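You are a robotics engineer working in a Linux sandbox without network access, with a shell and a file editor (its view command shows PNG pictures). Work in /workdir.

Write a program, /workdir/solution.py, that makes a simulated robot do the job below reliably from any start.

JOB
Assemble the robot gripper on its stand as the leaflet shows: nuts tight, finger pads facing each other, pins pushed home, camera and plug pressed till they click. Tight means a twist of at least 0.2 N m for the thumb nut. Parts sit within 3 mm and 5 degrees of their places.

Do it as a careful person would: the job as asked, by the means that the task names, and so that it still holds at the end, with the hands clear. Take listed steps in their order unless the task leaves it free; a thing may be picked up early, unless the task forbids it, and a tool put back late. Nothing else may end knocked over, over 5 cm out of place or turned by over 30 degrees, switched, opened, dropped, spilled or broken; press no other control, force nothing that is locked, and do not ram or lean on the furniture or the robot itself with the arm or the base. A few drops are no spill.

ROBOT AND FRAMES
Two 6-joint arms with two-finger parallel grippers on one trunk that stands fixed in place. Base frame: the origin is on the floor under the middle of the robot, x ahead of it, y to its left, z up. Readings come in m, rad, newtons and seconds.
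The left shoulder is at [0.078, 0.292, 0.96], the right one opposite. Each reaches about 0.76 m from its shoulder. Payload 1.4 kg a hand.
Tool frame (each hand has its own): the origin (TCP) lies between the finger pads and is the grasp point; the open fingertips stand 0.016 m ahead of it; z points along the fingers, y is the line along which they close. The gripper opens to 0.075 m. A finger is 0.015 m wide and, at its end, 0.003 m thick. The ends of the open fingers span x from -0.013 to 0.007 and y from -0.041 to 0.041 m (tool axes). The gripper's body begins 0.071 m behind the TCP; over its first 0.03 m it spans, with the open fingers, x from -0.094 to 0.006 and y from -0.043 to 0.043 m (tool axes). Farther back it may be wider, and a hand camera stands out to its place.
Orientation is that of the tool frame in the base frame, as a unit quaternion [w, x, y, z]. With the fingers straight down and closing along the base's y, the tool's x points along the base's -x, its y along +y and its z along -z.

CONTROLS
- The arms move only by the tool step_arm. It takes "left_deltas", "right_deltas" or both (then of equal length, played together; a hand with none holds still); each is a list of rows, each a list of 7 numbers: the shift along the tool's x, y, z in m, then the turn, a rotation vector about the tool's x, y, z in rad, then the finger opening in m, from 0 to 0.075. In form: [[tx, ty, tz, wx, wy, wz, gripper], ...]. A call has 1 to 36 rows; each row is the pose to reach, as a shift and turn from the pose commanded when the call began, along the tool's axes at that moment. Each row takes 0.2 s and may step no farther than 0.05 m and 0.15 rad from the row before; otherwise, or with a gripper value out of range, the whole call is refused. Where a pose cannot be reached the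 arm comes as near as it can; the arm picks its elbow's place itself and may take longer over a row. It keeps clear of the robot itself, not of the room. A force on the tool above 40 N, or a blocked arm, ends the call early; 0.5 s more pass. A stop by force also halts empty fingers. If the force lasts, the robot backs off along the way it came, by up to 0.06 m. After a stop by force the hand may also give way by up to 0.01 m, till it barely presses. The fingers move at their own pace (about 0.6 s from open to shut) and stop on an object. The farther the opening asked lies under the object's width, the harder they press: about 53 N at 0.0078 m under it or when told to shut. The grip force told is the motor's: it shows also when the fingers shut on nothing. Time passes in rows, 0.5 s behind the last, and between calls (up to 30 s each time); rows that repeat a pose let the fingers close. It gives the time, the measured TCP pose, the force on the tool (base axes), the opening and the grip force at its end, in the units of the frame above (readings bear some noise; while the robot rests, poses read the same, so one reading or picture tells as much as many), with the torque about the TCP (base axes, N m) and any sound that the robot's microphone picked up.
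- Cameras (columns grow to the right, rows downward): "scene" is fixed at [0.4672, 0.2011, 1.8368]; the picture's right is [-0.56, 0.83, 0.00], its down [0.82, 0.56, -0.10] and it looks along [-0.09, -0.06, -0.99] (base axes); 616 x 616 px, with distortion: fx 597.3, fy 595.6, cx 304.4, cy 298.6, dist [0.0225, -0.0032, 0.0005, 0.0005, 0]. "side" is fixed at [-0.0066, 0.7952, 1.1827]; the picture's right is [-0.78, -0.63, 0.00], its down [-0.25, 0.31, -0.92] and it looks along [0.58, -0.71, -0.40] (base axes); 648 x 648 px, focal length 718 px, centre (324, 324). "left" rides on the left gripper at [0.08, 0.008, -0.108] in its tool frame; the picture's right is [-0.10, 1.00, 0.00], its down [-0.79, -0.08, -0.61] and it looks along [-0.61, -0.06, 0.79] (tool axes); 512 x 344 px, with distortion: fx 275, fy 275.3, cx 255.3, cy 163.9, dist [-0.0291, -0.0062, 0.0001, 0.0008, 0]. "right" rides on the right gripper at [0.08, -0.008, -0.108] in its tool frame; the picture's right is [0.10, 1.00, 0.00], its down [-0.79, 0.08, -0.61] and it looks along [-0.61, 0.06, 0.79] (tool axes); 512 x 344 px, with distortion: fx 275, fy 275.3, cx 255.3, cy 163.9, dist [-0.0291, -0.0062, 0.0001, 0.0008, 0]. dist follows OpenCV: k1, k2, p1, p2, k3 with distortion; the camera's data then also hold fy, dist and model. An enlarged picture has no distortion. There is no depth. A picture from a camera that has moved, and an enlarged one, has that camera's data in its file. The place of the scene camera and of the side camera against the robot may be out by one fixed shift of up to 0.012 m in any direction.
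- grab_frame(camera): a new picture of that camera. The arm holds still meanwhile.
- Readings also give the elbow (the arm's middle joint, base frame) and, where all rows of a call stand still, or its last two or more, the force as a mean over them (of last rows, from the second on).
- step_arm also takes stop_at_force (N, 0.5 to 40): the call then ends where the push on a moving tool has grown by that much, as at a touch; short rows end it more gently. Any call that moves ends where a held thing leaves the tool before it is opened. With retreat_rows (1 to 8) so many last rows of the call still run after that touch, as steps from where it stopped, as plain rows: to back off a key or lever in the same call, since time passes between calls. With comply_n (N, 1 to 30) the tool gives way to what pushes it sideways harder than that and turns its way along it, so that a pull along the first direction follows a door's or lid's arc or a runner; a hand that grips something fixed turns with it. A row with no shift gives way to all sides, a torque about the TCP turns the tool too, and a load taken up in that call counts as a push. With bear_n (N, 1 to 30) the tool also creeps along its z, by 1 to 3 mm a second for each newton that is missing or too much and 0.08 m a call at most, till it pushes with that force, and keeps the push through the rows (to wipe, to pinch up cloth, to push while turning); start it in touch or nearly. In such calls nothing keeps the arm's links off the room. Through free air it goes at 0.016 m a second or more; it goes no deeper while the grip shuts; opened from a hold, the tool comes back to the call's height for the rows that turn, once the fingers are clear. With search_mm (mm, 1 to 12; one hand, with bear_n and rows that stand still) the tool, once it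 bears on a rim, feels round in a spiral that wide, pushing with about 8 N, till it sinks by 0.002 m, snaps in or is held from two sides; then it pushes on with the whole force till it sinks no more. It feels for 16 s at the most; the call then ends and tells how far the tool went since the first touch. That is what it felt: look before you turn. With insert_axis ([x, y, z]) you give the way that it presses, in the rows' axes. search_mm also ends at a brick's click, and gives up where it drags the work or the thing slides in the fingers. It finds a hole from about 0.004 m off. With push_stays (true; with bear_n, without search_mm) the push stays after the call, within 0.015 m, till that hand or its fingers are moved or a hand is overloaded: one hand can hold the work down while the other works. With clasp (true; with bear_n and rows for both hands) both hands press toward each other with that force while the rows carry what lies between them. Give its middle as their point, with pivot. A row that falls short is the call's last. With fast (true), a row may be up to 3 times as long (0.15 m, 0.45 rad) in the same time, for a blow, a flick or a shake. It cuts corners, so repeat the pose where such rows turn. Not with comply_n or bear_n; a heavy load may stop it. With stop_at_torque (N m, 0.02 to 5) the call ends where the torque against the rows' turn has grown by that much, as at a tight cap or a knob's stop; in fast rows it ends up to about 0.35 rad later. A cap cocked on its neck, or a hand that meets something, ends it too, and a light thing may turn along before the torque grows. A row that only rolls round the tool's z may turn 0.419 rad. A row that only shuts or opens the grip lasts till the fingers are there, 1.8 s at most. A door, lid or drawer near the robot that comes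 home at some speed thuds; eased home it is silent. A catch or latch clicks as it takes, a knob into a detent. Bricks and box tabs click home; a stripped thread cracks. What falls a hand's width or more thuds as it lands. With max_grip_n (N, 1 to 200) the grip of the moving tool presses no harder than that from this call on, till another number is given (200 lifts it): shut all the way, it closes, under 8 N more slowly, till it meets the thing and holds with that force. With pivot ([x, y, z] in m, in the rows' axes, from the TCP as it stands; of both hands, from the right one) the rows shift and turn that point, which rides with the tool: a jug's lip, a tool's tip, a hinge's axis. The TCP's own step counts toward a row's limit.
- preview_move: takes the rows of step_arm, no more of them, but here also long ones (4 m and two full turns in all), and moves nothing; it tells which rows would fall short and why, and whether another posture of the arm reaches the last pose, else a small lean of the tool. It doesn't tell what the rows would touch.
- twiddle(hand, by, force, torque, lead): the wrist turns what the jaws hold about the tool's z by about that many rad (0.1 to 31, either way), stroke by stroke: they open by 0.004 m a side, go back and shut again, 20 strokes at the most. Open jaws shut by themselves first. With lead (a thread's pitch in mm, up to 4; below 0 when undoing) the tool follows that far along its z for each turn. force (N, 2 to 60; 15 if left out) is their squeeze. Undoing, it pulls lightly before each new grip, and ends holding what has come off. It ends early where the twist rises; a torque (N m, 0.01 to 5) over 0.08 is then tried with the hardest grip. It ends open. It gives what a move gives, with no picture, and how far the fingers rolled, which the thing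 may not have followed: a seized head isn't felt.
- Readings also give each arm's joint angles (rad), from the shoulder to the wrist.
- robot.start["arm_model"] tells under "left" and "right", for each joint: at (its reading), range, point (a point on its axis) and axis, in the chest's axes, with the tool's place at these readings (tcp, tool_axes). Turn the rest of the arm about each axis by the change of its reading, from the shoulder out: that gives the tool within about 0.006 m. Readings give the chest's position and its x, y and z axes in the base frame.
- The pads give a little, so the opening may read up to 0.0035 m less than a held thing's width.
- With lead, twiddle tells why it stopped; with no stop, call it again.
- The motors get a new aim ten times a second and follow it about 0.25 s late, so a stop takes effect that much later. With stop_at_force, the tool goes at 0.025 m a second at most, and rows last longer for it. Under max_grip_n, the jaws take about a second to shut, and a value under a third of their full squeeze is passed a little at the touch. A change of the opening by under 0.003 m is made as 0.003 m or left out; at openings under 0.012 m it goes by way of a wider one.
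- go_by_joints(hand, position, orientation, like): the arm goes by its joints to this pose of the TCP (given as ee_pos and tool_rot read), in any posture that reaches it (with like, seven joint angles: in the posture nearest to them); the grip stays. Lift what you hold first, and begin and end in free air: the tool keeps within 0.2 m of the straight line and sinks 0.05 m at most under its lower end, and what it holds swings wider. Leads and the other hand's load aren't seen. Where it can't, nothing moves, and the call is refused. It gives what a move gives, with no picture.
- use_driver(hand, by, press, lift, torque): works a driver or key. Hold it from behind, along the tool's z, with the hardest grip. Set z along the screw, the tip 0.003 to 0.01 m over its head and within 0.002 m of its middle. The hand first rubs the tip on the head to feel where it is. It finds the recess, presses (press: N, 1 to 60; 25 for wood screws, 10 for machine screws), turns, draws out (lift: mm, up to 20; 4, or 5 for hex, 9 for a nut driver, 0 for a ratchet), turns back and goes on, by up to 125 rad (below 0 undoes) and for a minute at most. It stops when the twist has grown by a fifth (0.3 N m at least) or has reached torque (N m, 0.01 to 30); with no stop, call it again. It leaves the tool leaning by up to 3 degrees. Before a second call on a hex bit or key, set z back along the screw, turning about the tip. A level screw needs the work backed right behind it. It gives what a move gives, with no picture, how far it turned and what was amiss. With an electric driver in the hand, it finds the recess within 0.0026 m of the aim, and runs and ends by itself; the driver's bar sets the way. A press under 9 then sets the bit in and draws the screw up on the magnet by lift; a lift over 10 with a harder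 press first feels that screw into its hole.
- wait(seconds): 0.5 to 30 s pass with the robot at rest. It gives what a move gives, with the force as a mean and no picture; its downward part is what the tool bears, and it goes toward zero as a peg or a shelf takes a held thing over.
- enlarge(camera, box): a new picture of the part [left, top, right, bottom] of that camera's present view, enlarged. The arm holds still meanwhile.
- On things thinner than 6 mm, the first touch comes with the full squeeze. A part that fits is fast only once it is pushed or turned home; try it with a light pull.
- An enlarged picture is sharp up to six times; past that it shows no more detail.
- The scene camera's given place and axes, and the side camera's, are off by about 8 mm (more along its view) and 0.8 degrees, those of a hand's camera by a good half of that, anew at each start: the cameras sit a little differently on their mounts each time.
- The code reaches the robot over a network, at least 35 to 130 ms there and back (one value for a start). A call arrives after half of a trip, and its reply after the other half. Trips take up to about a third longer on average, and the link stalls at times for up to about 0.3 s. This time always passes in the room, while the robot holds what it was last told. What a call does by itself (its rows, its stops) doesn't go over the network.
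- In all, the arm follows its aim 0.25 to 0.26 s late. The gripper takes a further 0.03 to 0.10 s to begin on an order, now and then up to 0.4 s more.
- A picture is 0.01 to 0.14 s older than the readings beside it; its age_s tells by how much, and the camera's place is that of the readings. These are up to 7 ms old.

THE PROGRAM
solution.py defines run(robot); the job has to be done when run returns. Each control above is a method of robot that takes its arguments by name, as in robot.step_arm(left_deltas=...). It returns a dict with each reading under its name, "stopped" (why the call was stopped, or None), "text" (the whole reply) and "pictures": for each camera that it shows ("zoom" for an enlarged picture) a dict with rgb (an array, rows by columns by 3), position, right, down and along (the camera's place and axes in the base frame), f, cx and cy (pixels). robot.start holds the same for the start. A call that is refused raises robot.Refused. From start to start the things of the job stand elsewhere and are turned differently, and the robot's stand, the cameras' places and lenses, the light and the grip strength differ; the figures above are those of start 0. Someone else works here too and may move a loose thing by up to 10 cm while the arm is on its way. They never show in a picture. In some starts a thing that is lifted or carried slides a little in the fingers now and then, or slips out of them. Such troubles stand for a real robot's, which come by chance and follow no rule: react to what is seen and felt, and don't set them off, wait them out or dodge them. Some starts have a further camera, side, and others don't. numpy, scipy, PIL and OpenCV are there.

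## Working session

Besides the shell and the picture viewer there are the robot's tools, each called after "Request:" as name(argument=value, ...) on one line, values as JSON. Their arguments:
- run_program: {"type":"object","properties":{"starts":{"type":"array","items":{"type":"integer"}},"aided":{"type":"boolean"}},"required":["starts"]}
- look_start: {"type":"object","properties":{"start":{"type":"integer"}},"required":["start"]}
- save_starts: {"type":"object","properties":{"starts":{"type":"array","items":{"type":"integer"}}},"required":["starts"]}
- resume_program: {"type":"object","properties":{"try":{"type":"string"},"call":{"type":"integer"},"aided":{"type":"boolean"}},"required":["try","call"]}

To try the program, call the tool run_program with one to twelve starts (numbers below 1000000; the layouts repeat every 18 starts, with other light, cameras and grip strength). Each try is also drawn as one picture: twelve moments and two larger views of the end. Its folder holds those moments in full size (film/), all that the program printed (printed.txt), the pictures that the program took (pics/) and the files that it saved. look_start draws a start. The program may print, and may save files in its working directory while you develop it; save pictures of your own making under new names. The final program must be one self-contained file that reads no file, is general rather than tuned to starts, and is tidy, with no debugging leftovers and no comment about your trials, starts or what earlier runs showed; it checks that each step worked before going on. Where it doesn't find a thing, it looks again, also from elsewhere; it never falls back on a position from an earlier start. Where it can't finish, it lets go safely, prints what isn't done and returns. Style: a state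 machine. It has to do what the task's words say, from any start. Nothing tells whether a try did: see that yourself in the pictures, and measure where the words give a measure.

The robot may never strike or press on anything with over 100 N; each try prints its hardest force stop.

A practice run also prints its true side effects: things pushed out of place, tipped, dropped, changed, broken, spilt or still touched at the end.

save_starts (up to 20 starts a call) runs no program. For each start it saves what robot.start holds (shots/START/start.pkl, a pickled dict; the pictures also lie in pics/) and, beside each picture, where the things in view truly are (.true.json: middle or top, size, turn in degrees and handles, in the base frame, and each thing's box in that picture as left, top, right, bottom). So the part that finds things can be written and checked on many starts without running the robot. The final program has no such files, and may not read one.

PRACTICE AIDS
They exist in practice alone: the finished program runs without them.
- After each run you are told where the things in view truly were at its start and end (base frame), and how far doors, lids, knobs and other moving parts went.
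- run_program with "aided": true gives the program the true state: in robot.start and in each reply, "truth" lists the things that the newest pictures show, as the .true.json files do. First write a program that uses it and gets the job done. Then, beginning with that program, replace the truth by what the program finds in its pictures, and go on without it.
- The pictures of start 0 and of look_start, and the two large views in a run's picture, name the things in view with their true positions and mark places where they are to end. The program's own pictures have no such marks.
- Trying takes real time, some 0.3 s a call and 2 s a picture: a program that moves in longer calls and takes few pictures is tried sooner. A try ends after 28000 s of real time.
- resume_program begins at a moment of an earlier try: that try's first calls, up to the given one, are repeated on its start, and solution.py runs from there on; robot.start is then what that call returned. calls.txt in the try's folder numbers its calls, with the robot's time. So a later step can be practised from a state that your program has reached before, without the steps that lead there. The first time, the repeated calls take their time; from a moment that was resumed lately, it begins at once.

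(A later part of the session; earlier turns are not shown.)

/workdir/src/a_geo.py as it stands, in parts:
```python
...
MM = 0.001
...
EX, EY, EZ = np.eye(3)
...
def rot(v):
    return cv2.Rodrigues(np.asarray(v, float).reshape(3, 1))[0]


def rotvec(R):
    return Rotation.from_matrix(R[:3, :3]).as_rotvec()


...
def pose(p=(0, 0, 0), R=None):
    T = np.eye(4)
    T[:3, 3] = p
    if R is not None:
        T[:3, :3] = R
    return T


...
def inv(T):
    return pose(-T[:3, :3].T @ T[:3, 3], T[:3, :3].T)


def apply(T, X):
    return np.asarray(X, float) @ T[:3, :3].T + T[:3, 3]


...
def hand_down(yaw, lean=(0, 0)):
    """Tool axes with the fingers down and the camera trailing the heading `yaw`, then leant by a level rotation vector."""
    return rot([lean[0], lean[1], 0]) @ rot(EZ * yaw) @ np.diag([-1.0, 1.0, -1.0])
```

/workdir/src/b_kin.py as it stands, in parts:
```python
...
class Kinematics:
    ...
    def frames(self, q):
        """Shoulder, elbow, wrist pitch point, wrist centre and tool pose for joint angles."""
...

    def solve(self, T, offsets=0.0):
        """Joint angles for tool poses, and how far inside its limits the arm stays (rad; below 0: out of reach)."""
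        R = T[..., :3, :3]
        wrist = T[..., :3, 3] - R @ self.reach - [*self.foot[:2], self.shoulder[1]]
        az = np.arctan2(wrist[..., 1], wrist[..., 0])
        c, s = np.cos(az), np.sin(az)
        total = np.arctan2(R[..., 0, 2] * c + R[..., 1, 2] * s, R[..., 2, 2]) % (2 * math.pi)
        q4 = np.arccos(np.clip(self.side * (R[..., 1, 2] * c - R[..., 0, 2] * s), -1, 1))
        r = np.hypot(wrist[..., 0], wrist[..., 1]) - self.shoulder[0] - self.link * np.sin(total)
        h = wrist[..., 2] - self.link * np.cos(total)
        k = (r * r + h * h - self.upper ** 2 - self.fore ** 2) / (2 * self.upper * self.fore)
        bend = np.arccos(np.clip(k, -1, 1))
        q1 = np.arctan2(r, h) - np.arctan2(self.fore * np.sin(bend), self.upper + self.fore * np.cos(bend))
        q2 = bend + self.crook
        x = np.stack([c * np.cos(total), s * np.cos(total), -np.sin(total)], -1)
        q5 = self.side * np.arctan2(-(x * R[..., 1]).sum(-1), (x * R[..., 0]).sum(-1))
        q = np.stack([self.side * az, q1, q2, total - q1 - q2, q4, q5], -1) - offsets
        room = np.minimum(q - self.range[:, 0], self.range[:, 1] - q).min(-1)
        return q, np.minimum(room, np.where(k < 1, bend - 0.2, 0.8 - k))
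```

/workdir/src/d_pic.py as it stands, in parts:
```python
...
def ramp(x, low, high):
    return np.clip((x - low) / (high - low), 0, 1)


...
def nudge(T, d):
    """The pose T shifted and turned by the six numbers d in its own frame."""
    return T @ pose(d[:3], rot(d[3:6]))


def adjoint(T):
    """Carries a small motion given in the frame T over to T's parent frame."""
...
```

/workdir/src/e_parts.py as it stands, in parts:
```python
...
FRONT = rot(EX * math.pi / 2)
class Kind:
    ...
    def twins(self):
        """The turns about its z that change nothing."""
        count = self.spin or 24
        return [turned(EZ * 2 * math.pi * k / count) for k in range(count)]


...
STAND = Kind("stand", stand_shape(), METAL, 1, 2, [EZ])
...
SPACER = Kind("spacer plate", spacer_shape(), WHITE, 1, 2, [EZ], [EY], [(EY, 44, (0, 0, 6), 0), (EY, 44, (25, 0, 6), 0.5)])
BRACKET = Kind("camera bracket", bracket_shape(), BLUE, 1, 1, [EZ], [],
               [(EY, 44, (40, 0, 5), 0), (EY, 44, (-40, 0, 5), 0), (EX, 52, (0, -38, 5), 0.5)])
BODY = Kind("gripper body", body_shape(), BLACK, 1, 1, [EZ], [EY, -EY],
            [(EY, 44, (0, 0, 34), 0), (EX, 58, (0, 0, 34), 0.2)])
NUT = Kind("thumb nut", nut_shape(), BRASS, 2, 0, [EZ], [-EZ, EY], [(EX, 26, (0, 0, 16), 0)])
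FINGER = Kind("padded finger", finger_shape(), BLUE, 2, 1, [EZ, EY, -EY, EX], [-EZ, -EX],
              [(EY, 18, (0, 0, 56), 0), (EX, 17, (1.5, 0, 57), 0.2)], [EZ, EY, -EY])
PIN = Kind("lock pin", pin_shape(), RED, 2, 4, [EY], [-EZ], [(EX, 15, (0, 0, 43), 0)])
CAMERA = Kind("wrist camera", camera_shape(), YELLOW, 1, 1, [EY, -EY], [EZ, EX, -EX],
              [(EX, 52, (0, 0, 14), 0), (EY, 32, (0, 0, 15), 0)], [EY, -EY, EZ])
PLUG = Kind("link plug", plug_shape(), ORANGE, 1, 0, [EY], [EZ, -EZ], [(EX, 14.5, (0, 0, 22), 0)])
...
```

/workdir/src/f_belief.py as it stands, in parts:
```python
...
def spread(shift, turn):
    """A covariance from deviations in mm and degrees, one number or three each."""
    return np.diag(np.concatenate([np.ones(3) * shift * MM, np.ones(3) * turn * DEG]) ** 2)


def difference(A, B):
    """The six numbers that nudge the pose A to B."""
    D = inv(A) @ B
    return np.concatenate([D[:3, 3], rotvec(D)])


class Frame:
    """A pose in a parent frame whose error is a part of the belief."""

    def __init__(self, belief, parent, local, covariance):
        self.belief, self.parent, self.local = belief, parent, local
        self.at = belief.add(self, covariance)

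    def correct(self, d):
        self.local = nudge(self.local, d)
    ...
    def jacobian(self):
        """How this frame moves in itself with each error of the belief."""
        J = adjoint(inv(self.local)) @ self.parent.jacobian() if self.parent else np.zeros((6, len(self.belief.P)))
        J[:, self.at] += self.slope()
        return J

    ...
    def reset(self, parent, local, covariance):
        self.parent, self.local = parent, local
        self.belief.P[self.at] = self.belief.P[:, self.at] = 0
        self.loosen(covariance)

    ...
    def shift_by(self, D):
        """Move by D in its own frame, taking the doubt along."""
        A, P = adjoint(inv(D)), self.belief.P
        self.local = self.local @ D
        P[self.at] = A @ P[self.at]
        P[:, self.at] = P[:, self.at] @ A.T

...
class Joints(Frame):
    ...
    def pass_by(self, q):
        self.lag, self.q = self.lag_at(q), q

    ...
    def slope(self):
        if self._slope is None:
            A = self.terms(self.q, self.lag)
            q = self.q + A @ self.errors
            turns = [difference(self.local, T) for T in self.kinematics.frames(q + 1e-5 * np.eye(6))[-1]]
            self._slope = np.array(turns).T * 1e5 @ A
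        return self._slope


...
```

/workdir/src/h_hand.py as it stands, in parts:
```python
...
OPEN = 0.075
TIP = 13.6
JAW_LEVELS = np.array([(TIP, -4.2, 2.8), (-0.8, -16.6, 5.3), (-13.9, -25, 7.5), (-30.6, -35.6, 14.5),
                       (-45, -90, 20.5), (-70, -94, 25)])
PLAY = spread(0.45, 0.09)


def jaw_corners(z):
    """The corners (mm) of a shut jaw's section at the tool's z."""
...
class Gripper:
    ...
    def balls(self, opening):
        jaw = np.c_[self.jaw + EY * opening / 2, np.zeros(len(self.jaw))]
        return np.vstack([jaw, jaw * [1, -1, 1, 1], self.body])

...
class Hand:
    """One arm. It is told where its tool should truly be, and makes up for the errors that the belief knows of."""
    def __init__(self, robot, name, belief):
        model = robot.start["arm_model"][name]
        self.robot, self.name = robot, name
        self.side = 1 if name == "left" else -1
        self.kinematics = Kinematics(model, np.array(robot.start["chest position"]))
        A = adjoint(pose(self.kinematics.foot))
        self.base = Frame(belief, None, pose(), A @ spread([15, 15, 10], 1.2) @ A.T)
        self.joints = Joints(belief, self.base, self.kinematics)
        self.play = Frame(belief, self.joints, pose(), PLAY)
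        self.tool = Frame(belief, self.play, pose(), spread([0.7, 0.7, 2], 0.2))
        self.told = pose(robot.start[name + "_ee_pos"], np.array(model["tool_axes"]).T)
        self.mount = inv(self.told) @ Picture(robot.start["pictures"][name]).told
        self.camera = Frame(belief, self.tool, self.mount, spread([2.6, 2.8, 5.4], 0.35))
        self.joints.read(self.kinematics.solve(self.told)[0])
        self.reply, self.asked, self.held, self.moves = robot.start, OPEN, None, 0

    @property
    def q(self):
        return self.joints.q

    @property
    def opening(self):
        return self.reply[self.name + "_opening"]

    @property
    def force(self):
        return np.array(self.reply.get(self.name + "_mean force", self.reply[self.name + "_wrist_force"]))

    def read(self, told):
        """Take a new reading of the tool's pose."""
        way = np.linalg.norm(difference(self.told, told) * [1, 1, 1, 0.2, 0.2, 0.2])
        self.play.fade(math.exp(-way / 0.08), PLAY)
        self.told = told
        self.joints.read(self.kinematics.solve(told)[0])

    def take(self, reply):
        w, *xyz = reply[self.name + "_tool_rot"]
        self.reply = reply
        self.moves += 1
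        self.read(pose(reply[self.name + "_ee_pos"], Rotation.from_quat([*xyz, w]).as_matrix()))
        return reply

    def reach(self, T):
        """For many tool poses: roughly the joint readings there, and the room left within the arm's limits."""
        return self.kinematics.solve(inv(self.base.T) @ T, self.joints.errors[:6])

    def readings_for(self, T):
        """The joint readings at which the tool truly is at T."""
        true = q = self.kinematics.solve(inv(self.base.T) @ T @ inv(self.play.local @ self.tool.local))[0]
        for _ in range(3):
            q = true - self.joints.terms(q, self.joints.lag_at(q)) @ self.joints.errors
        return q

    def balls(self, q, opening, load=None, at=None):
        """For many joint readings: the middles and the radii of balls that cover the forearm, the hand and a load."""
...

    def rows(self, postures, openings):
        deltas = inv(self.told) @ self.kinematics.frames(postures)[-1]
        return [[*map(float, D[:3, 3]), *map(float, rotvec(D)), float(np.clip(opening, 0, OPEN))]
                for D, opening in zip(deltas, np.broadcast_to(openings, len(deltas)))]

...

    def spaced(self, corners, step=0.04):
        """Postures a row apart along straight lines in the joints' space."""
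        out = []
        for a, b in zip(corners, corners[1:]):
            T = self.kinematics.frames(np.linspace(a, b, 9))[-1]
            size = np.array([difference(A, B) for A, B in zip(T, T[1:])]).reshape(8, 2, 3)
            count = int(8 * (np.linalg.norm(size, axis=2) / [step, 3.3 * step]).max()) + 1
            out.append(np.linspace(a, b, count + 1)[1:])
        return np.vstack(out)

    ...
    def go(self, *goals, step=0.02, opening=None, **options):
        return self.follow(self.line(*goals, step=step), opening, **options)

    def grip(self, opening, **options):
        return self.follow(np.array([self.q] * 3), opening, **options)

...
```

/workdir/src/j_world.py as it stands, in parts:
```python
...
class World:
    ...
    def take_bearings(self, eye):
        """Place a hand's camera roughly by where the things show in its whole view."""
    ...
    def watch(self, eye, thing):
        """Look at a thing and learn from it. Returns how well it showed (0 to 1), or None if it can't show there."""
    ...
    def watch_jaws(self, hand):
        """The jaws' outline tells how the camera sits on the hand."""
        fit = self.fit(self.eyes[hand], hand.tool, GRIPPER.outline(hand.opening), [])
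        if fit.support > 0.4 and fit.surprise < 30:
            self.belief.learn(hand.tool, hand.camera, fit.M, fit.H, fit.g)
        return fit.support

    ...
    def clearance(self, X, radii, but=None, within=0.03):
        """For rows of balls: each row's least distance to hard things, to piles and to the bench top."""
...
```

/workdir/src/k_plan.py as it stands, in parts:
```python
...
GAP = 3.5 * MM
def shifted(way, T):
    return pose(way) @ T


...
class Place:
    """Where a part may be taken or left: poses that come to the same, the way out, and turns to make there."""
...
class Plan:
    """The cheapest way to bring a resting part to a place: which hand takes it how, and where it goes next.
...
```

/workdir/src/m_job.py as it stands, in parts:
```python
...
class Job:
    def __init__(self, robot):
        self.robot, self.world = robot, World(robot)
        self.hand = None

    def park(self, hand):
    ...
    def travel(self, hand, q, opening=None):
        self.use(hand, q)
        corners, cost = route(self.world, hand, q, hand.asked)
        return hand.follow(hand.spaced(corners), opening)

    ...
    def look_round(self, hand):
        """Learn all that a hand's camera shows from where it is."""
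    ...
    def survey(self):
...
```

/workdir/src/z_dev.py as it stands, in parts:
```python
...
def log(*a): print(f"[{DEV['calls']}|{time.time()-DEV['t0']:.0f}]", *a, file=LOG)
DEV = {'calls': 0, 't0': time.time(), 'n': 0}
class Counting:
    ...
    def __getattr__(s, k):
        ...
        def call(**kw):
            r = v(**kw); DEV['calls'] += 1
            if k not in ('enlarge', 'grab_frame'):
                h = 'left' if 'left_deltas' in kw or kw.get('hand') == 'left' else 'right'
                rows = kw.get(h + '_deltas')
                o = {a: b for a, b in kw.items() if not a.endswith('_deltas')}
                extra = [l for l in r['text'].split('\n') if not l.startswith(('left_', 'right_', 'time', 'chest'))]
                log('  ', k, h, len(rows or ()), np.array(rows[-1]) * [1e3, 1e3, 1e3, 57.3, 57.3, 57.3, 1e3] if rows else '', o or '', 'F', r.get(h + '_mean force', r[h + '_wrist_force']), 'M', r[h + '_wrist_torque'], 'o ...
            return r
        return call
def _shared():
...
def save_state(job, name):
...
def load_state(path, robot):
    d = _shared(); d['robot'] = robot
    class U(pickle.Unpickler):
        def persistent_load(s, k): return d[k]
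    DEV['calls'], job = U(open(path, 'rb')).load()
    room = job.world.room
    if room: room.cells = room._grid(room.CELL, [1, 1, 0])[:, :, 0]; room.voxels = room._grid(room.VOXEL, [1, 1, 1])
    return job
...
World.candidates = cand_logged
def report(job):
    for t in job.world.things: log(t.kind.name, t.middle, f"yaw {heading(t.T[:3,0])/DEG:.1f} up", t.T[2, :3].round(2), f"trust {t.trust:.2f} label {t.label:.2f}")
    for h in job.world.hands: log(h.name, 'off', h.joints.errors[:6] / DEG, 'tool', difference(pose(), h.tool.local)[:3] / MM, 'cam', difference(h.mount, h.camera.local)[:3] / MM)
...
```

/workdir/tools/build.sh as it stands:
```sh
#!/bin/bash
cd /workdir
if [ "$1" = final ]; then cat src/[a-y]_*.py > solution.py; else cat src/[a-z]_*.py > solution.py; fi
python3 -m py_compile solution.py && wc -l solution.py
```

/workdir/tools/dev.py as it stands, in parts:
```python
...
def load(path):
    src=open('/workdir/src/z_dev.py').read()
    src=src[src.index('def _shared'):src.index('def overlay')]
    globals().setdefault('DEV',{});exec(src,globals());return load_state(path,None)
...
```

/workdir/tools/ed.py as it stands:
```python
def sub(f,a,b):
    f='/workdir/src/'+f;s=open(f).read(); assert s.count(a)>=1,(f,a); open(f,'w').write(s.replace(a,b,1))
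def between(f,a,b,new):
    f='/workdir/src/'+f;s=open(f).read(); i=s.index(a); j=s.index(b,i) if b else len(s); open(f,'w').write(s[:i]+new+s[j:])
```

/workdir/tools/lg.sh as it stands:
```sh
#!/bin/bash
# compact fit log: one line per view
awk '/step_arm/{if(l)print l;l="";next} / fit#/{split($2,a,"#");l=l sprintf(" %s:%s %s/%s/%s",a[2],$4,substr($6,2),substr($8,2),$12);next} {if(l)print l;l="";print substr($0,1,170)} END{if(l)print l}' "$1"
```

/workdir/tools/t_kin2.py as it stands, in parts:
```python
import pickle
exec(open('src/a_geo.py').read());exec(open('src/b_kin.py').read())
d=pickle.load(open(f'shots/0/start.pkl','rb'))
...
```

```bash
cd /workdir && cat > exp.py <<'EOF'
job=load_state(glob.glob('/workdir/runs/012*/ck*survey.pkl')[0],robot);w=job.world
h=w.hands[1]
T=pose([0.42,-0.12,0.86],hand_down(0.3))
job.travel(h,h.readings_for(T))
q0=h.q.copy();C=h.told.copy();rec=[];qc=q0
def cmd(q,n=1,hold=0,**o):
    global C,qc
    N=h.kinematics.frames(np.vstack([np.linspace(qc,q,n+1)[1:]]+[q]*hold))[-1];D=inv(C)@N;C=N[-1];qc=q
    r=h.take(robot.step_arm(right_deltas=[[*map(float,d[:3,3]),*map(float,rotvec(d)),0.075] for d in D],**o))
    rec.append((q-q0,h.q-q0,h.force,(h.told[:3,3]-C[:3,3]),r['time']))
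v=1e-3*np.array([1,1,-1,2,2,2])
for s in [15,-15]*3: cmd(q0+s*v)
for s in [15,-15]*3: cmd(q0+s*v,8)
for s in np.arange(-10,16,2.5): cmd(q0+s*v,6)
for k in range(3): cmd(q0+15*v,1,4)
for s in [-15,15]*2: cmd(q0+s*v,1,8)
pickle.dump(rec,open('rec.pkl','wb'))
EOF
cat > tools/t_rec.py <<'EOF'
import pickle,numpy as np,glob
np.set_printoptions(precision=1,suppress=True,linewidth=200)
rec=pickle.load(open(sorted(glob.glob('runs/*/rec.pkl'))[-1],'rb'))
for c,q,F,M,j in rec: print(f'{c[0]*1e3:5.1f}',(c-q)*1e3,F,M*1e3,j)
EOF
```

```text
(no output)
```

Request:
resume_program(try="012_start0", call=127)

```text
start 0: the program ran to its end; ended at 105 s after 31 calls; force stops 0; side effects: none; picture: runs/014_start0/film.png
truly, at the start (base frame, m): spacer plate middle [0.4, 0.417, 0.726], turned -7.0 degrees; camera bracket middle [0.389, -0.04, 0.725], turned 3.0 degrees; gripper body middle [0.431, 0.262, 0.753], turned -99.0 degrees; padded finger middle [0.411, 0.126, 0.754], turned 141.0 degrees; lock pin middle [0.564, -0.01, 0.727], turned -71.0 degrees; padded finger middle [0.692, 0.403, 0.754], turned 162.0 degrees; lock pin middle [0.562, -0.069, 0.727], turned -103.0 degrees; thumb nut middle [0.362, 0.255, 0.733], turned -11.0 degrees; thumb nut middle [0.557, -0.13, 0.733], turned 170.0 degrees; wrist camera middle [0.551, 0.172, 0.736], turned -168.0 degrees; link plug middle [0.507, -0.204, 0.727], turned 125.0 degrees; stem middle [0.38, -0.335, 0.744], turned -90.0 degrees; pop shield middle [0.5, -0.309, 0.812], turned -90.0 degrees; cast foot middle [0.459, -0.44, 0.735], turned -90.0 degrees; shock cradle middle [0.39, -0.255, 0.74], turned -90.0 degrees; microphone body middle [0.385, -0.645, 0.755], turned -90.0 degrees
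truly, at the end (base frame, m): spacer plate middle [0.4, 0.417, 0.726], turned -7.0 degrees; camera bracket middle [0.389, -0.04, 0.725], turned 3.0 degrees; gripper body middle [0.431, 0.262, 0.753], turned -99.0 degrees; padded finger middle [0.411, 0.126, 0.754], turned 141.0 degrees; lock pin middle [0.564, -0.01, 0.727], turned -71.0 degrees; padded finger middle [0.692, 0.403, 0.754], turned 162.0 degrees; lock pin middle [0.562, -0.069, 0.727], turned -103.0 degrees; thumb nut middle [0.362, 0.255, 0.733], turned -11.0 degrees; thumb nut middle [0.557, -0.13, 0.733], turned 170.0 degrees; wrist camera middle [0.551, 0.172, 0.736], turned -168.0 degrees; link plug middle [0.507, -0.204, 0.727], turned 125.0 degrees; shock cradle middle [0.39, -0.255, 0.74], turned -90.0 degrees; battery middle [0.5, -0.243, 0.749], turned -90.0 degrees; pop shield middle [0.5, -0.309, 0.812], turned -90.0 degrees; stem middle [0.38, -0.335, 0.744], turned -90.0 degrees; leaflet middle [0.669, 0.11, 0.867], turned -90.0 degrees
```

```bash
cd /workdir && python3 tools/t_rec.py
```

```text
 15.0 [ 4.   0.4 -1.9  4.2 13.1 11.1] [-1.8 -1.2 -0.3] [ 0.4  0.3 -0.3] 54.7
-15.0 [  1.  -14.5   4.3   2.1   3.5   3.7] [-2.6  1.1 -0.1] [ 0.3  0.1 -4.8] 55.4
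 15.0 [ 8.5 -0.3  6.6  0.2 11.9 13.5] [ 0.6 -0.1  0.8] [ 2.6 -1.   1.3] 56.2
-15.0 [  3.6 -22.8  15.6  -9.2   3.5   2.6] [ 3.6  1.9 -0.4] [ 0.5 -0.9 -5.2] 57.0
 15.0 [ 9.4 -1.2 -0.4  2.3 13.6 14.5] [-6.9 -3.9 -1.6] [ 1.2 -1.8 -0.5] 57.9
-15.0 [  2.8 -17.7  10.   -4.9   2.5   7.6] [3.  1.4 1.1] [ 0.4 -1.  -4.6] 58.7
 15.0 [ 7.9 -1.5  3.5  1.2 14.9 14.9] [-2.3 -0.9 -0.8] [ 1.6 -0.7  0.2] 60.9
-15.0 [  3.6 -17.1   7.   -6.9   1.6   6.6] [3.1 1.4 0.4] [-0.6 -1.9 -4.9] 63.0
 15.0 [ 7.6 -4.5  7.   0.1 13.  14.7] [-2.  -0.8 -0.5] [ 2.1 -0.7 -0.2] 65.2
-15.0 [  3.5 -14.2   4.9   1.5   5.5   6.2] [ 7.3  3.2 -0.5] [ 0.7 -0.6 -4.5] 67.5
 15.0 [ 7.2  1.6 -3.7  8.  10.  16.1] [-0.8  0.  -0.5] [ 1.7 -1.3 -0.4] 69.7
-15.0 [  2.8 -14.3   5.2  -2.4  -1.9   1.4] [ 0.   0.9 -1. ] [ 0.2 -1.6 -4.4] 71.9
-10.0 [ 7.  -7.4  4.6  2.8  5.7 10.5] [ 0.1 -0.6 -0.6] [ 2.2 -1.6 -2. ] 73.6
 -7.5 [ 9.  -6.6  0.8  3.2 12.6 11.3] [-0.6 -0.6 -0.9] [ 1.2 -1.7 -2.4] 75.4
 -5.0 [ 8.2 -3.8  0.3  2.1 10.3 13.1] [-0.9 -0.6  0.3] [ 1.2 -1.9 -1.4] 77.2
 -2.5 [ 8.5 -2.8  0.3  1.7 12.4  9.8] [-6.5 -3.1 -0.4] [ 1.  -1.5 -1. ] 78.9
  0.0 [ 7.7 -2.   2.6  3.5  9.1 13.5] [0.  0.  0.4] [ 2.2 -1.4 -0.3] 80.7
  2.5 [ 6.3 -0.6 -1.6  6.2  9.4  4.9] [-1.3  0.7 -0.3] [ 1.4 -0.7 -0.7] 82.5
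  5.0 [ 6.9 -1.7  0.8  0.8 10.7 10.1] [-1.  -0.8 -0.2] [ 0.8 -1.2 -0.5] 84.2
  7.5 [ 6.7  1.2 -2.5  6.2 15.8 12.4] [-2.1 -0.8 -0.3] [ 1.1 -0.2 -0.2] 86.0
 10.0 [ 7.6 -1.3 -0.1  2.4 10.9  7.6] [-3.1 -1.  -0.3] [ 1.1 -1.2 -0.5] 87.8
 12.5 [ 8.7 -0.1 -0.5  3.6 12.6 13.2] [-1.2 -1.   0.1] [ 1.5 -1.5 -0.2] 89.5
 15.0 [ 7.5  4.3 -7.1  6.8 10.6 14.5] [-5.3 -3.6 -0.9] [ 0.8 -1.7 -0. ] 91.3
 15.0 [ 7.9  4.6 -6.9  8.7 11.9 16.9] [-1.1 -0.9  0.1] [ 1.3 -1.5  0.1] 92.8
 15.0 [ 7.7  4.4 -6.6  8.6 11.9 16.7] [-1.2 -0.6  0. ] [ 1.3 -1.4  0.1] 94.4
 15.0 [ 7.7  4.4 -6.6  8.6 11.9 16.7] [-1.  -0.6 -0.2] [ 1.3 -1.4  0.1] 96.0
-15.0 [ 5.4 -5.8 -8.4  5.9  3.5  4.2] [ 1.6  0.9 -0.4] [-0.7 -2.3 -4.2] 98.3
 15.0 [ 9.1  2.4 -2.1  4.3 12.5 12.2] [-0.7 -0.5  0.1] [ 1.5 -1.6  0.4] 100.7
-15.0 [  2.5 -18.9   8.5  -4.7   1.1   7.4] [ 1.5  0.8 -0.3] [ 0.  -1.3 -5.4] 103.1
 15.0 [ 7.8 -1.   6.6  0.4 10.  14.8] [-1.  -0.5  0.1] [ 2.6 -1.1  1. ] 105.4
```

```bash
cd /workdir && export OMP_NUM_THREADS=1 OPENBLAS_NUM_THREADS=1 && cat > src/l_steps.py <<'EOF'


# ---------------------------------------------------------------- the leaflet

class Step:
    """One part of the leaflet: its seat on a host (mm), how deep it goes in along its own z, and how hard (N)."""

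    def __init__(self, kind, host, at, depth, push, R=None, turns=()):
        self.kind, self.host, self.seat = kind, host, pose(np.array(at) * MM, R)
        self.depth, self.push, self.turns = depth * MM, push, turns
        self.thing = None

    def goal(self, out=0.0):
        return self.host.thing.T @ self.seat @ pose(EZ * out)

    def place(self):
        poses = [self.goal() @ twin for twin in self.kind.twins()]
        return Place(poses, poses[0][:3, 2] * (self.depth + 8 * MM), self.turns)


def leaflet():
    stand = Step(STAND, None, (0, 0, 0), 0, 0)
    spacer = Step(SPACER, stand, (0, 0, 41.8), 42, 8)
    bracket = Step(BRACKET, stand, (0, 0, 53.8), 30, 8)
    body = Step(BODY, stand, (0, 0, 63.8), 20, 8)
    nuts = [Step(NUT, stand, (x, 0, 71.5), 12, 4, turns=(-0.8, 0.8)) for x in (-57, 57)]
    fingers = [Step(FINGER, body, (x, 0, 46.2), 20, 8, rot(EZ * math.pi * (x > 0))) for x in (-17, 17)]
    pins = [Step(PIN, body, (x, 15, 57.1), 30, 20, FRONT) for x in (-17, 17)]
    camera = Step(CAMERA, bracket, (0, -56, 10), 8, 25)
    plug = Step(PLUG, camera, (14, 0, 19), 9, 25)
    return [stand, spacer, bracket, body, *nuts, *fingers, *pins, camera, plug]
EOF
cat >> src/m_job.py <<'EOF'

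    def settle(self, hand, goal, near=0.5 * MM, tries=4):
        """Move on till the readings tell that the tool is at a pose; the joints' friction makes it fall short."""
        for _ in range(tries):
            if apart(hand.tool.T, goal) < near or hand.go(goal)["stopped"]:
                break

    def servo(self, hand, goal, things, near):
        """Look and move in turns till the tool is at goal(), which follows what is learnt."""
        for _ in range(4):
            merits = [self.world.watch(self.world.eyes[hand], thing) for thing in things]
            log('servo', off(hand.tool.T, goal()))
            if apart(hand.tool.T, goal()) < near:
                break
            self.settle(hand, goal(), near)
        return merits
EOF
python3 - <<'EOF'
import sys;sys.path.insert(0,'tools')
from ed import *
sub('f_belief.py','class Frame:','''def apart(A, B):
    """How far two poses differ, a turn counting as the way that it makes at 50 mm."""
    return np.linalg.norm(difference(A, B) * [1, 1, 1, 0.05, 0.05, 0.05])


class Frame:''')
sub('z_dev.py','def report(job):','''def off(A, B): return (difference(A, B) * [1e3, 1e3, 1e3, 57.3, 57.3, 57.3]).round(1)
def report(job):''')
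sub('m_job.py','        self.hand = None\n','        self.hand, self.steps = None, leaflet()\n')
EOF
tools/build.sh
cat > exp.py <<'EOF'
job=load_state(glob.glob('/workdir/runs/012*/ck*survey.pkl')[0],robot);w=job.world
job.steps=leaflet();job.steps[0].thing=w.stand
step=job.steps[1];t=[t for t in w.things if t.kind is step.kind][0]
p=Plan(w,t,step.place());h=p.hand;eye=w.eyes[h]
t.shift_by(inv(t.T)@p.start)
log('plan',p.total,p.grasp[:3,3],p.back)
g=lambda back: t.T@p.grasp@pose(-EZ*back)
job.travel(h,h.readings_for(g(p.back+0.01)),OPEN)
w.watch_jaws(h);job.look_round(h)
job.servo(h,lambda:g(0.018),[t],1*MM)
for back in np.arange(4,-9,-1)*MM:
    h.go(g(back));w.watch(eye,t)
    log('tip',apply(h.tool.T,[0,0,TIP*MM])[2]*1e3-720,apply(inv(t.T)@h.tool.T,[0,0,TIP*MM])[2]*1e3,'want',back*1e3)
    if abs(h.force[2])>15: break
EOF
```

```text
1949 solution.py
```

Request:
resume_program(try="012_start0", call=127)

```text
start 0: the program ran to its end; ended at 77 s after 44 calls; force stops 0; side effects: none; picture: runs/015_start0/film.png
truly, at the start (base frame, m): spacer plate middle [0.4, 0.417, 0.726], turned -7.0 degrees; camera bracket middle [0.389, -0.04, 0.725], turned 3.0 degrees; gripper body middle [0.431, 0.262, 0.753], turned -99.0 degrees; padded finger middle [0.411, 0.126, 0.754], turned 141.0 degrees; lock pin middle [0.564, -0.01, 0.727], turned -71.0 degrees; padded finger middle [0.692, 0.403, 0.754], turned 162.0 degrees; lock pin middle [0.562, -0.069, 0.727], turned -103.0 degrees; thumb nut middle [0.362, 0.255, 0.733], turned -11.0 degrees; thumb nut middle [0.557, -0.13, 0.733], turned 170.0 degrees; wrist camera middle [0.551, 0.172, 0.736], turned -168.0 degrees; link plug middle [0.507, -0.204, 0.727], turned 125.0 degrees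; stem middle [0.38, -0.335, 0.744], turned -90.0 degrees; pop shield middle [0.5, -0.309, 0.812], turned -90.0 degrees; cast foot middle [0.459, -0.44, 0.735], turned -90.0 degrees; shock cradle middle [0.39, -0.255, 0.74], turned -90.0 degrees; microphone body middle [0.385, -0.645, 0.755], turned -90.0 degrees
truly, at the end (base frame, m): spacer plate middle [0.4, 0.417, 0.726], turned -7.0 degrees; camera bracket middle [0.389, -0.04, 0.725], turned 3.0 degrees; gripper body middle [0.431, 0.262, 0.753], turned -99.0 degrees; padded finger middle [0.411, 0.126, 0.754], turned 141.0 degrees; lock pin middle [0.564, -0.01, 0.727], turned -71.0 degrees; padded finger middle [0.692, 0.403, 0.754], turned 162.0 degrees; lock pin middle [0.562, -0.069, 0.727], turned -103.0 degrees; thumb nut middle [0.362, 0.255, 0.733], turned -11.0 degrees; thumb nut middle [0.557, -0.13, 0.733], turned 170.0 degrees; wrist camera middle [0.551, 0.172, 0.736], turned -168.0 degrees; link plug middle [0.507, -0.204, 0.727], turned 125.0 degrees; water bottle middle [0.48, 0.7, 0.95], turned -90.0 degrees; blue-pad gripper finger middle [0.478, 0.65, 0.486], turned -167.0 degrees; shock cradle middle [0.39, -0.255, 0.74], turned -90.0 degrees; stem middle [0.38, -0.335, 0.744], turned -90.0 degrees; leaflet middle [0.669, 0.11, 0.867], turned -90.0 degrees
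```

```bash
cd /workdir && cut -c1-170 runs/015*/log.txt | sed 's/step_arm //' | tail -52
```

```text
[137|9]   fit#6 left finger14 sup 0.16 like 1.00 shown 167 sur 0 z5.7 d [-0.   0.  -0.1  0.  -0.  -0. ] sd 0.6 0.6
[137|9]   fit#7 left plate4 sup 0.80 like 0.80 shown 261 sur 2 z1.7 d [-0.2 -0.1  0.4  0.   0.1  0.1] sd 0.4 0.2
[137|9] servo [ 3.3  1.7 12.5 -0.2  0.3 -0.1]
[138|9]    left 1 [ 4.331  2.985 12.305 -0.176  0.333 -0.315 75.   ]  F [0.8, -0.1, 1.2] M [-0.05, 0.06, 0.02] o 0.075 0.0  left joints allow a turn about the to
[139|10]    left 1 [ 2.432  0.161  0.877  0.201  0.385 -0.332 75.   ]  F [-3.4, -0.8, 1.5] M [0.05, 0.04, 0.08] o 0.075 0.1  left joints allow a turn about the t
[140|11]   fit#8 left plate4 sup 0.79 like 0.78 shown 270 sur 3 z1.6 d [-0.4  0.5  0.1 -0.   0.1  0.1] sd 0.8 0.2
[140|11] servo [ 0.4  0.4 -0.9 -0.1  0.  -0.2]
[141|11]    left 1 [ 0.52   0.59  -0.946 -0.061  0.01  -0.255 75.   ]  F [-1.2, -1.1, 0.4] M [0.01, -0.05, -0.04] o 0.075 0.2  left joints allow a turn about the
[142|12]    left 1 [-1.179 -2.147 -0.651 -0.039 -0.127  0.278 75.   ]  F [0.6, 0.2, -1.0] M [0.02, 0.0, 0.04] o 0.075 0.0  left joints allow a turn about the too
[143|12]    left 1 [-1.596 -0.763 -1.431 -0.05  -0.241  0.163 75.   ]  F [-1.2, -0.3, 0.7] M [0.02, -0.02, -0.02] o 0.075 0.2  left joints allow a turn about the
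[144|12]    left 1 [-1.647  0.153 -1.223 -0.164 -0.232  0.165 75.   ]  F [-0.6, -0.5, -1.0] M [0.03, -0.04, 0.0] o 0.075 0.0  left joints allow a turn about the 
[145|13]   fit#9 left plate4 sup 0.79 like 0.78 shown 272 sur 7 z1.6 d [ 0.1 -0.2  0.7 -0.   0.1  0. ] sd 0.5 0.2
[145|13] servo [-0.1  0.4 -0.4 -0.  -0.2 -0.2]
[146|13]    left 1 [ 1.224  2.158 13.458 -0.015 -0.187 -0.443 75.   ]  F [-3.3, -1.5, 0.4] M [0.05, -0.03, -0.01] o 0.075 0.1  left joints allow a turn about the
[147|14]   fit#10 left plate4 sup 0.80 like 0.78 shown 264 sur 5 z1.5 d [ 0.5  0.4 -0.1  0.2 -0.1  0.1] sd 0.6 0.2
[147|14] tip 12.926326699383367 12.78954924024801 want 4.0
[148|14]    left 1 [ 4.778 -1.777  7.159  0.351  0.865 -0.159 75.   ]  F [-5.7, -1.5, 1.4] M [0.09, 0.0, 0.02] o 0.075 0.0  left joints allow a turn about the to
[149|15]   fit#11 left plate4 sup 0.79 like 0.77 shown 278 sur 2 z1.4 d [ 0.2  0.2  0.2 -0.   0.   0. ] sd 0.6 0.2
[149|15] tip 4.026127381424885 3.928958150842961 want 3.0
[150|15]    left 1 [-1.439  0.64  -0.56  -0.085 -0.161  0.152 75.   ]  F [-0.6, -1.1, 0.9] M [0.03, -0.02, -0.01] o 0.075 0.1  left joints allow a turn about the
[151|16]   fit#12 left plate4 sup 0.79 like 0.77 shown 278 sur 1 z1.4 d [ 0.3  0.5  0.4 -0.  -0.  -0.1] sd 0.4 0.2
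[151|16] tip 3.618780420347207 3.5167091540810604 want 2.0
[152|16]    left 1 [-0.538  1.411  0.008  0.041 -0.16   0.041 75.   ]  F [-1.4, -0.7, 0.2] M [-0.01, -0.02, 0.02] o 0.075 0.1  left joints allow a turn about the
[153|17]   fit#13 left plate4 sup 0.79 like 0.77 shown 274 sur 2 z1.4 d [ 0.2  0.4  0.   0.  -0.1 -0.1] sd 0.4 0.2
[153|17] tip 3.3380049605627846 3.221716131000354 want 1.0
[154|17]    left 1 [ 0.123 -0.062  0.698  0.117 -0.075  0.077 75.   ]  F [0.1, -0.9, -0.1] M [0.01, 0.02, -0.02] o 0.075 0.1  left joints allow a turn about the 
[155|18]   fit#14 left plate4 sup 0.79 like 0.77 shown 274 sur 1 z1.4 d [ 0.1  0.4 -0.   0.  -0.  -0.1] sd 0.3 0.2
[155|18] tip 3.2116636232200335 3.0927918525232907 want 0.0
[156|18]    left 1 [ 0.181 -0.02   1.562  0.125 -0.086  0.064 75.   ]  F [4.4, 0.6, -0.5] M [0.0, 0.08, 0.02] o 0.075 0.0  left joints allow a turn about the too
[157|18]   fit#15 left plate4 sup 0.77 like 0.77 shown 274 sur 1 z1.4 d [-0.   0.4  0.4  0.   0.1  0.1] sd 0.3 0.2
[157|18] tip 1.5292621635471733 1.40182670369797 want -1.0
[158|19]    left 1 [-0.108 -1.968  0.937 -0.099  0.315 -0.026 75.   ]  F [-1.8, 0.5, 0.9] M [-0.04, -0.06, 0.0] o 0.075 0.0  left joints allow a turn about the t
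[159|19]   fit#16 left plate4 sup 0.79 like 0.77 shown 276 sur 1 z1.4 d [-0.1  0.2  0.   0.   0.   0.1] sd 0.4 0.2
[159|19] tip 1.1335536835433686 1.0077383492311225 want -2.0
[160|20]    left 1 [-0.184 -0.4    1.489 -0.008 -0.11  -0.079 75.   ]  F [-3.4, -0.1, 2.2] M [-0.07, -0.05, -0.02] o 0.075 0.1  left joints allow a turn about th
[161|20]   fit#17 left plate4 sup 0.79 like 0.77 shown 276 sur 1 z1.4 d [ 0.2  0.1 -0.1 -0.1 -0.1 -0.1] sd 0.3 0.2
[161|20] tip 1.0455007596849555 0.9182669875338855 want -3.0
[162|21]    left 1 [-0.006 -0.36   2.394  0.005 -0.083 -0.099 75.   ]  F [-3.9, -0.1, 4.3] M [-0.16, -0.03, -0.05] o 0.0749 0.1  left joints allow a turn about t
[163|21]   fit#18 left plate4 sup 0.78 like 0.77 shown 274 sur 0 z1.4 d [ 0.1 -0.  -0.2  0.  -0.1  0. ] sd 0.3 0.2
[163|21] tip 0.9417774545200928 0.8135841578574345 want -4.0
[164|22]    left 1 [ 0.219 -0.381  3.293  0.066 -0.003  0.063 75.   ]  F [-2.0, -0.1, 2.7] M [-0.09, -0.02, -0.05] o 0.075 0.1  left joints allow a turn about th
[165|22]   fit#19 left plate4 sup 0.78 like 0.77 shown 274 sur 1 z1.4 d [ 0.2  0.2 -0.2 -0.  -0.1 -0.1] sd 0.3 0.2
[165|22] tip 0.7975211912021223 0.668033641958235 want -5.0
[166|22]    left 1 [ 0.276 -0.552  4.13   0.015 -0.065 -0.001 75.   ]  F [-1.2, 2.0, 6.5] M [-0.21, 0.1, -0.01] o 0.0749 0.1  left joints allow a turn about the 
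[167|23]   fit#20 left plate4 sup 0.76 like 0.77 shown 274 sur 1 z1.4 d [ 0.2  0.2 -0.3 -0.1 -0.1 -0.1] sd 0.3 0.2
[167|23] tip 0.6568352035986891 0.5266327865350948 want -6.0
[168|23]    left 1 [ 0.515 -0.221  4.98   0.033 -0.066 -0.049 75.   ]  F [-4.8, -1.0, 9.2] M [-0.29, 0.07, -0.04] o 0.0749 0.0  left joints allow a turn about th
[169|24]   fit#21 left plate4 sup 0.69 like 0.77 shown 274 sur 5 z1.4 d [ 0.3  0.1 -0.4 -0.  -0.  -0. ] sd 0.3 0.2
[169|24] tip 0.5255459060834937 0.3982616861686727 want -7.0
[170|24]    left 1 [ 0.394  0.172  5.857  0.016 -0.084 -0.093 75.   ]  F [2.7, 1.8, 10.7] M [-0.51, 0.19, -0.04] o 0.0749 0.1  left joints allow a turn about the
[171|24]   fit#22 left plate4 sup 0.75 like 0.77 shown 274 sur 3 z1.4 d [ 0.4  0.5 -0.3  0.  -0.  -0. ] sd 0.3 0.2
[171|24] tip 0.5971194632553534 0.46574874524421894 want -8.0
```

```bash
cd /workdir && export OMP_NUM_THREADS=1 OPENBLAS_NUM_THREADS=1 && python3 - <<'EOF'
import sys;sys.path.insert(0,'tools')
from ed import *
sub('b_kin.py','    def solve(self','''    def jacobian(self, q):
        """How the tool moves in its own frame with each joint."""
        T, *others = self.frames(q + 1e-5 * np.eye(7, 6, -1))[-1]
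        return np.array([difference(T, other) for other in others]).T * 1e5

    def solve(self''')
between('f_belief.py','            q = self.q + A @ self.errors\n','        return self._slope\n','            self._slope = self.kinematics.jacobian(self.q + A @ self.errors) @ A\n')
sub('h_hand.py','PLAY = spread(0.45, 0.09)\n','''PLAY = spread(0.45, 0.09)
FRICTION = np.array([3.3, 7.5, 3.5, 3, 5, 4.5]) * 1e-3
STIFFNESS = np.array([80, 80, 80, 10, 10, 10.0])
''')
sub('h_hand.py','''        self.reply, self.asked, self.held, self.moves = robot.start, OPEN, None, 0
''','''        self.reply, self.asked, self.held, self.moves = robot.start, OPEN, None, 0
        self.aim, self.sag, self.lag = self.q, np.zeros(6), np.zeros(6)
''')
between('h_hand.py','    def rows(self','    def spaced','''    def send(self, aims, openings, **options):
        """Give the motors a row of aims (joint angles), with more between them where a step is too long."""
        rows, last = [], self.aim
        for aim, opening in zip(aims, np.broadcast_to(openings, len(aims))):
            d = difference(*self.kinematics.frames(np.array([last, aim]))[-1])
            count = int(max(np.linalg.norm(d[:3]) / 0.046, np.linalg.norm(d[3:]) / 0.14)) + 1
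            rows += [(q, float(np.clip(opening, 0, OPEN))) for q in np.linspace(last, aim, count + 1)[1:]]
            last = aim
        for k in range(0, len(rows), 36):
            part, openings = zip(*rows[k:k + 36])
            deltas = inv(self.kinematics.frames(self.aim)[-1]) @ self.kinematics.frames(np.array(part))[-1]
            deltas = [[*map(float, D[:3, 3]), *map(float, rotvec(D)), o] for D, o in zip(deltas, openings)]
            reply = self.robot.step_arm(**{self.name + "_deltas": deltas}, **options)
            for aim in [] if reply["stopped"] else part[:-1]:
                self.joints.pass_by(aim - self.sag - self.lag)
            self.aim, self.asked = part[-1], openings[-1]
            if self.take(reply)["stopped"]:
                self.aim = self.q + self.sag + self.give(self.wrench)
                break
        return self.reply

    def give(self, wrench):
        """How far the aim must lie beyond the joints for the tool to exert a force and torque (tool frame)."""
        return self.kinematics.jacobian(self.q).T @ wrench / STIFFNESS

    def follow(self, postures, openings=None, push=None, **options):
        """Go through joint readings that lie a row apart, aiming off by the sag and the friction.

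        In touch with something, `push` is the wrench to exert, or one for each row. Else the sag is learnt anew.
        """
        aims, begin, last = [], self.q, self.q
        self.lag = (self.aim - self.q - self.sag).clip(-FRICTION, FRICTION)
        for q, wrench in zip(postures, np.broadcast_to(0 if push is None else push, (len(postures), 6))):
            self.lag, last = (self.lag + 4 * (q - last)).clip(-FRICTION, FRICTION), q
            aims.append(q + self.sag + self.lag + (self.give(wrench) if wrench.any() else 0))
        reply = self.send(aims, self.asked if openings is None else openings, **options)
        if push is None and not reply["stopped"]:
            share = 0.4 + 0.6 * ramp(np.abs(postures[-1] - begin).max(), 0.03, 0.2)
            self.sag = (self.sag + share * (postures[-1] - self.q)).clip(-0.06, 0.06)
        return reply

''')
sub('h_hand.py','    def read(self, told):','''    @property
    def wrench(self):
        """The force and torque that the tool exerts, in its frame."""
        return -np.concatenate([v @ self.told[:3, :3] for v in (self.force, self.reply[self.name + "_wrist_torque"])])

    def read(self, told):''')
sub('h_hand.py','TIP = 13.6\nJAW_LEVELS = np.array([(TIP, -4.2','TIP = 14.4\nJAW_LEVELS = np.array([(TIP, -4.0')
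between('z_dev.py',"                log('  ', k, h, len","            return r\n","""                log('  ', k.replace('step_arm', 'mv'), h[0], len(rows or ()), (np.array(rows[-1]) * [1e3, 1e3, 1e3, 57.3, 57.3, 57.3, 1e3]).round(1) if rows else '', o or '', 'F', r.get(h + '_mean force', r[h + '_wrist_force']), 'M', r[h + '_wrist_torque'], 'o', round(r[h + '_opening'] * 1e3, 1), 'STOP ' + str(r['stopped']) if r['stopped'] else '', ' '.join(l for l in extra if 'allow a turn' not in l)[:400])
""")
sub('z_dev.py','def off(A','''_send = Hand.send
def send_logged(s, aims, *a, **k):
    before = s.aim, s.q
    r = _send(s, aims, *a, **k)
    pickle.dump(dict(hand=s.name, before=before, aims=np.array(aims), q=s.q, sag=s.sag, W=s.wrench, J=s.kinematics.jacobian(s.q), stop=r['stopped'], call=DEV['calls'], o=s.opening), open('moves.pkl', 'ab'))
    return r
Hand.send = send_logged
def off(A''')
EOF
sed -i 's/step_arm/ mv /' tools/lg.sh
cat >> src/m_job.py <<'EOF'

    def neighbours(self, thing, count=2):
        """Well-known things next to one; seeing them too tells more exactly where a camera is."""
        others = [other for other in self.world.things if other is not thing and (other.trust > 0.2 or other.fitted)]
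        return sorted(others, key=lambda other: np.linalg.norm(other.middle - thing.middle) - other.kind.radius)[:count]

    def widest(self, hand, plan, poses):
        """The widest opening that keeps the jaws about as clear as a narrow one."""
        poses = np.array(poses)
        q = hand.reach(poses)[0]
        openings = np.minimum(plan.width + np.array([2 * GAP, 0.011, 0.016, 0.022, 0.03]), OPEN)
        clear = [self.world.clearance(*hand.balls(q, o, at=poses), plan.thing) for o in openings]
        room = [min(hard.min(), piles.min() + 5 * MM, 2 * top.min() + 9 * MM, (o - plan.width) / 2)
                for (hard, piles, top), o in zip(clear, openings)]
        return openings[np.argmax(np.round(room, 4))]

    def take(self, plan):
        world, hand, thing = self.world, plan.hand, plan.thing
        thing.shift_by(inv(thing.T) @ plan.start)

        def grasp(back):
            return thing.T @ plan.grasp @ pose(-EZ * back)

        opening = self.widest(hand, plan, [grasp(s * plan.back) for s in (0, 0.3, 0.6)])
        self.travel(hand, hand.readings_for(grasp(plan.back + 0.01)), opening)
        world.take_bearings(world.eyes[hand])
        world.watch_jaws(hand)
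        self.servo(hand, lambda: grasp(plan.back - 5 * MM), [thing] + self.neighbours(thing), 1.5 * MM)
        hand.go(grasp(3 * MM), step=0.008)
        self.servo(hand, lambda: grasp(0), [thing], 0.9 * MM)
        hand.grip(0, push=0)
        self.hold(hand, thing, plan.grasp)
        hand.go(shifted(EZ * 0.03, hand.tool.T), step=0.008)
        world.watch(world.eyes[hand], thing)

    def hold(self, hand, thing, grasp):
        """The jaws have centred and squared the part."""
        d = difference(inv(thing.T) @ hand.tool.T, grasp)
        local = inv(nudge(grasp, -d * [1, 0, 1, 0, 1, 0]))
        A = adjoint(inv(local))
        thing.reset(hand.tool, local, A @ spread([1, 0.25, 1], [0.4, 2, 0.4]) @ A.T)
        hand.held = thing
EOF
tools/build.sh
cat > exp.py <<'EOF'
job=load_state(glob.glob('/workdir/runs/012*/ck*survey.pkl')[0],robot);w=job.world
job.steps=leaflet();job.steps[0].thing=w.stand
for h in w.hands: h.aim,h.sag,h.lag=h.q,np.zeros(6),np.zeros(6)
step=job.steps[1];t=step.thing=[t for t in w.things if t.kind is step.kind][0]
p=Plan(w,t,step.place());h=p.hand;eye=w.eyes[h]
job.take(p)
t.shift_by(inv(p.end)@step.goal())
g=lambda out: step.goal(out)@inv(t.local)
job.travel(h,h.readings_for(g(step.depth+0.015)))
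job.servo(h,lambda:g(step.depth+0.003),[t,w.stand],0.6*MM)
save_state(job,'hover')
for out in (-4,-15,-30,-42):
    h.go(g(step.depth+out*MM),step=0.003,push=0);log('at',off(step.goal(),t.T))
    w.watch(eye,t);w.watch(eye,w.stand);log('at',off(step.goal(),t.T))
for F in (5,10,15,5):
    h.go(g(0),push=[0,0,F,0,0,0]);h.grip(0,push=[0,0,F,0,0,0]);log('at',off(step.goal(),t.T))
EOF
```

```text
2032 solution.py
```

Request:
resume_program(try="012_start0", call=127)

```text
start 0: the program ran to its end; ended at 94 s after 51 calls; force stops 0; side effects: grip spacer is still touched; picture: runs/016_start0/film.png
truly, at the start (base frame, m): spacer plate middle [0.4, 0.417, 0.726], turned -7.0 degrees; camera bracket middle [0.389, -0.04, 0.725], turned 3.0 degrees; gripper body middle [0.431, 0.262, 0.753], turned -99.0 degrees; padded finger middle [0.411, 0.126, 0.754], turned 141.0 degrees; lock pin middle [0.564, -0.01, 0.727], turned -71.0 degrees; padded finger middle [0.692, 0.403, 0.754], turned 162.0 degrees; lock pin middle [0.562, -0.069, 0.727], turned -103.0 degrees; thumb nut middle [0.362, 0.255, 0.733], turned -11.0 degrees; thumb nut middle [0.557, -0.13, 0.733], turned 170.0 degrees; wrist camera middle [0.551, 0.172, 0.736], turned -168.0 degrees; link plug middle [0.507, -0.204, 0.727], turned 125.0 degrees; stem middle [0.38, -0.335, 0.744], turned -90.0 degrees; pop shield middle [0.5, -0.309, 0.812], turned -90.0 degrees; cast foot middle [0.459, -0.44, 0.735], turned -90.0 degrees; shock cradle middle [0.39, -0.255, 0.74], turned -90.0 degrees; microphone body middle [0.385, -0.645, 0.755], turned -90.0 degrees
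truly, at the end (base frame, m): spacer plate middle [0.485, 0.11, 0.768], turned 90.0 degrees; camera bracket middle [0.389, -0.04, 0.725], turned 3.0 degrees; gripper body middle [0.431, 0.262, 0.753], turned -99.0 degrees; padded finger middle [0.411, 0.126, 0.754], turned 141.0 degrees; lock pin middle [0.564, -0.01, 0.727], turned -71.0 degrees; padded finger middle [0.692, 0.403, 0.754], turned 162.0 degrees; lock pin middle [0.562, -0.069, 0.727], turned -103.0 degrees; thumb nut middle [0.362, 0.255, 0.733], turned -11.0 degrees; thumb nut middle [0.557, -0.13, 0.733], turned 170.0 degrees; wrist camera middle [0.551, 0.172, 0.736], turned -168.0 degrees; link plug middle [0.507, -0.204, 0.727], turned 125.0 degrees; leaflet middle [0.669, 0.11, 0.867], turned -90.0 degrees; shock cradle middle [0.39, -0.255, 0.74], turned -90.0 degrees; stem middle [0.38, -0.335, 0.744], turned -90.0 degrees; battery middle [0.5, -0.243, 0.749], turned -90.0 degrees; pop shield middle [0.5, -0.309, 0.812], turned -90.0 degrees
```

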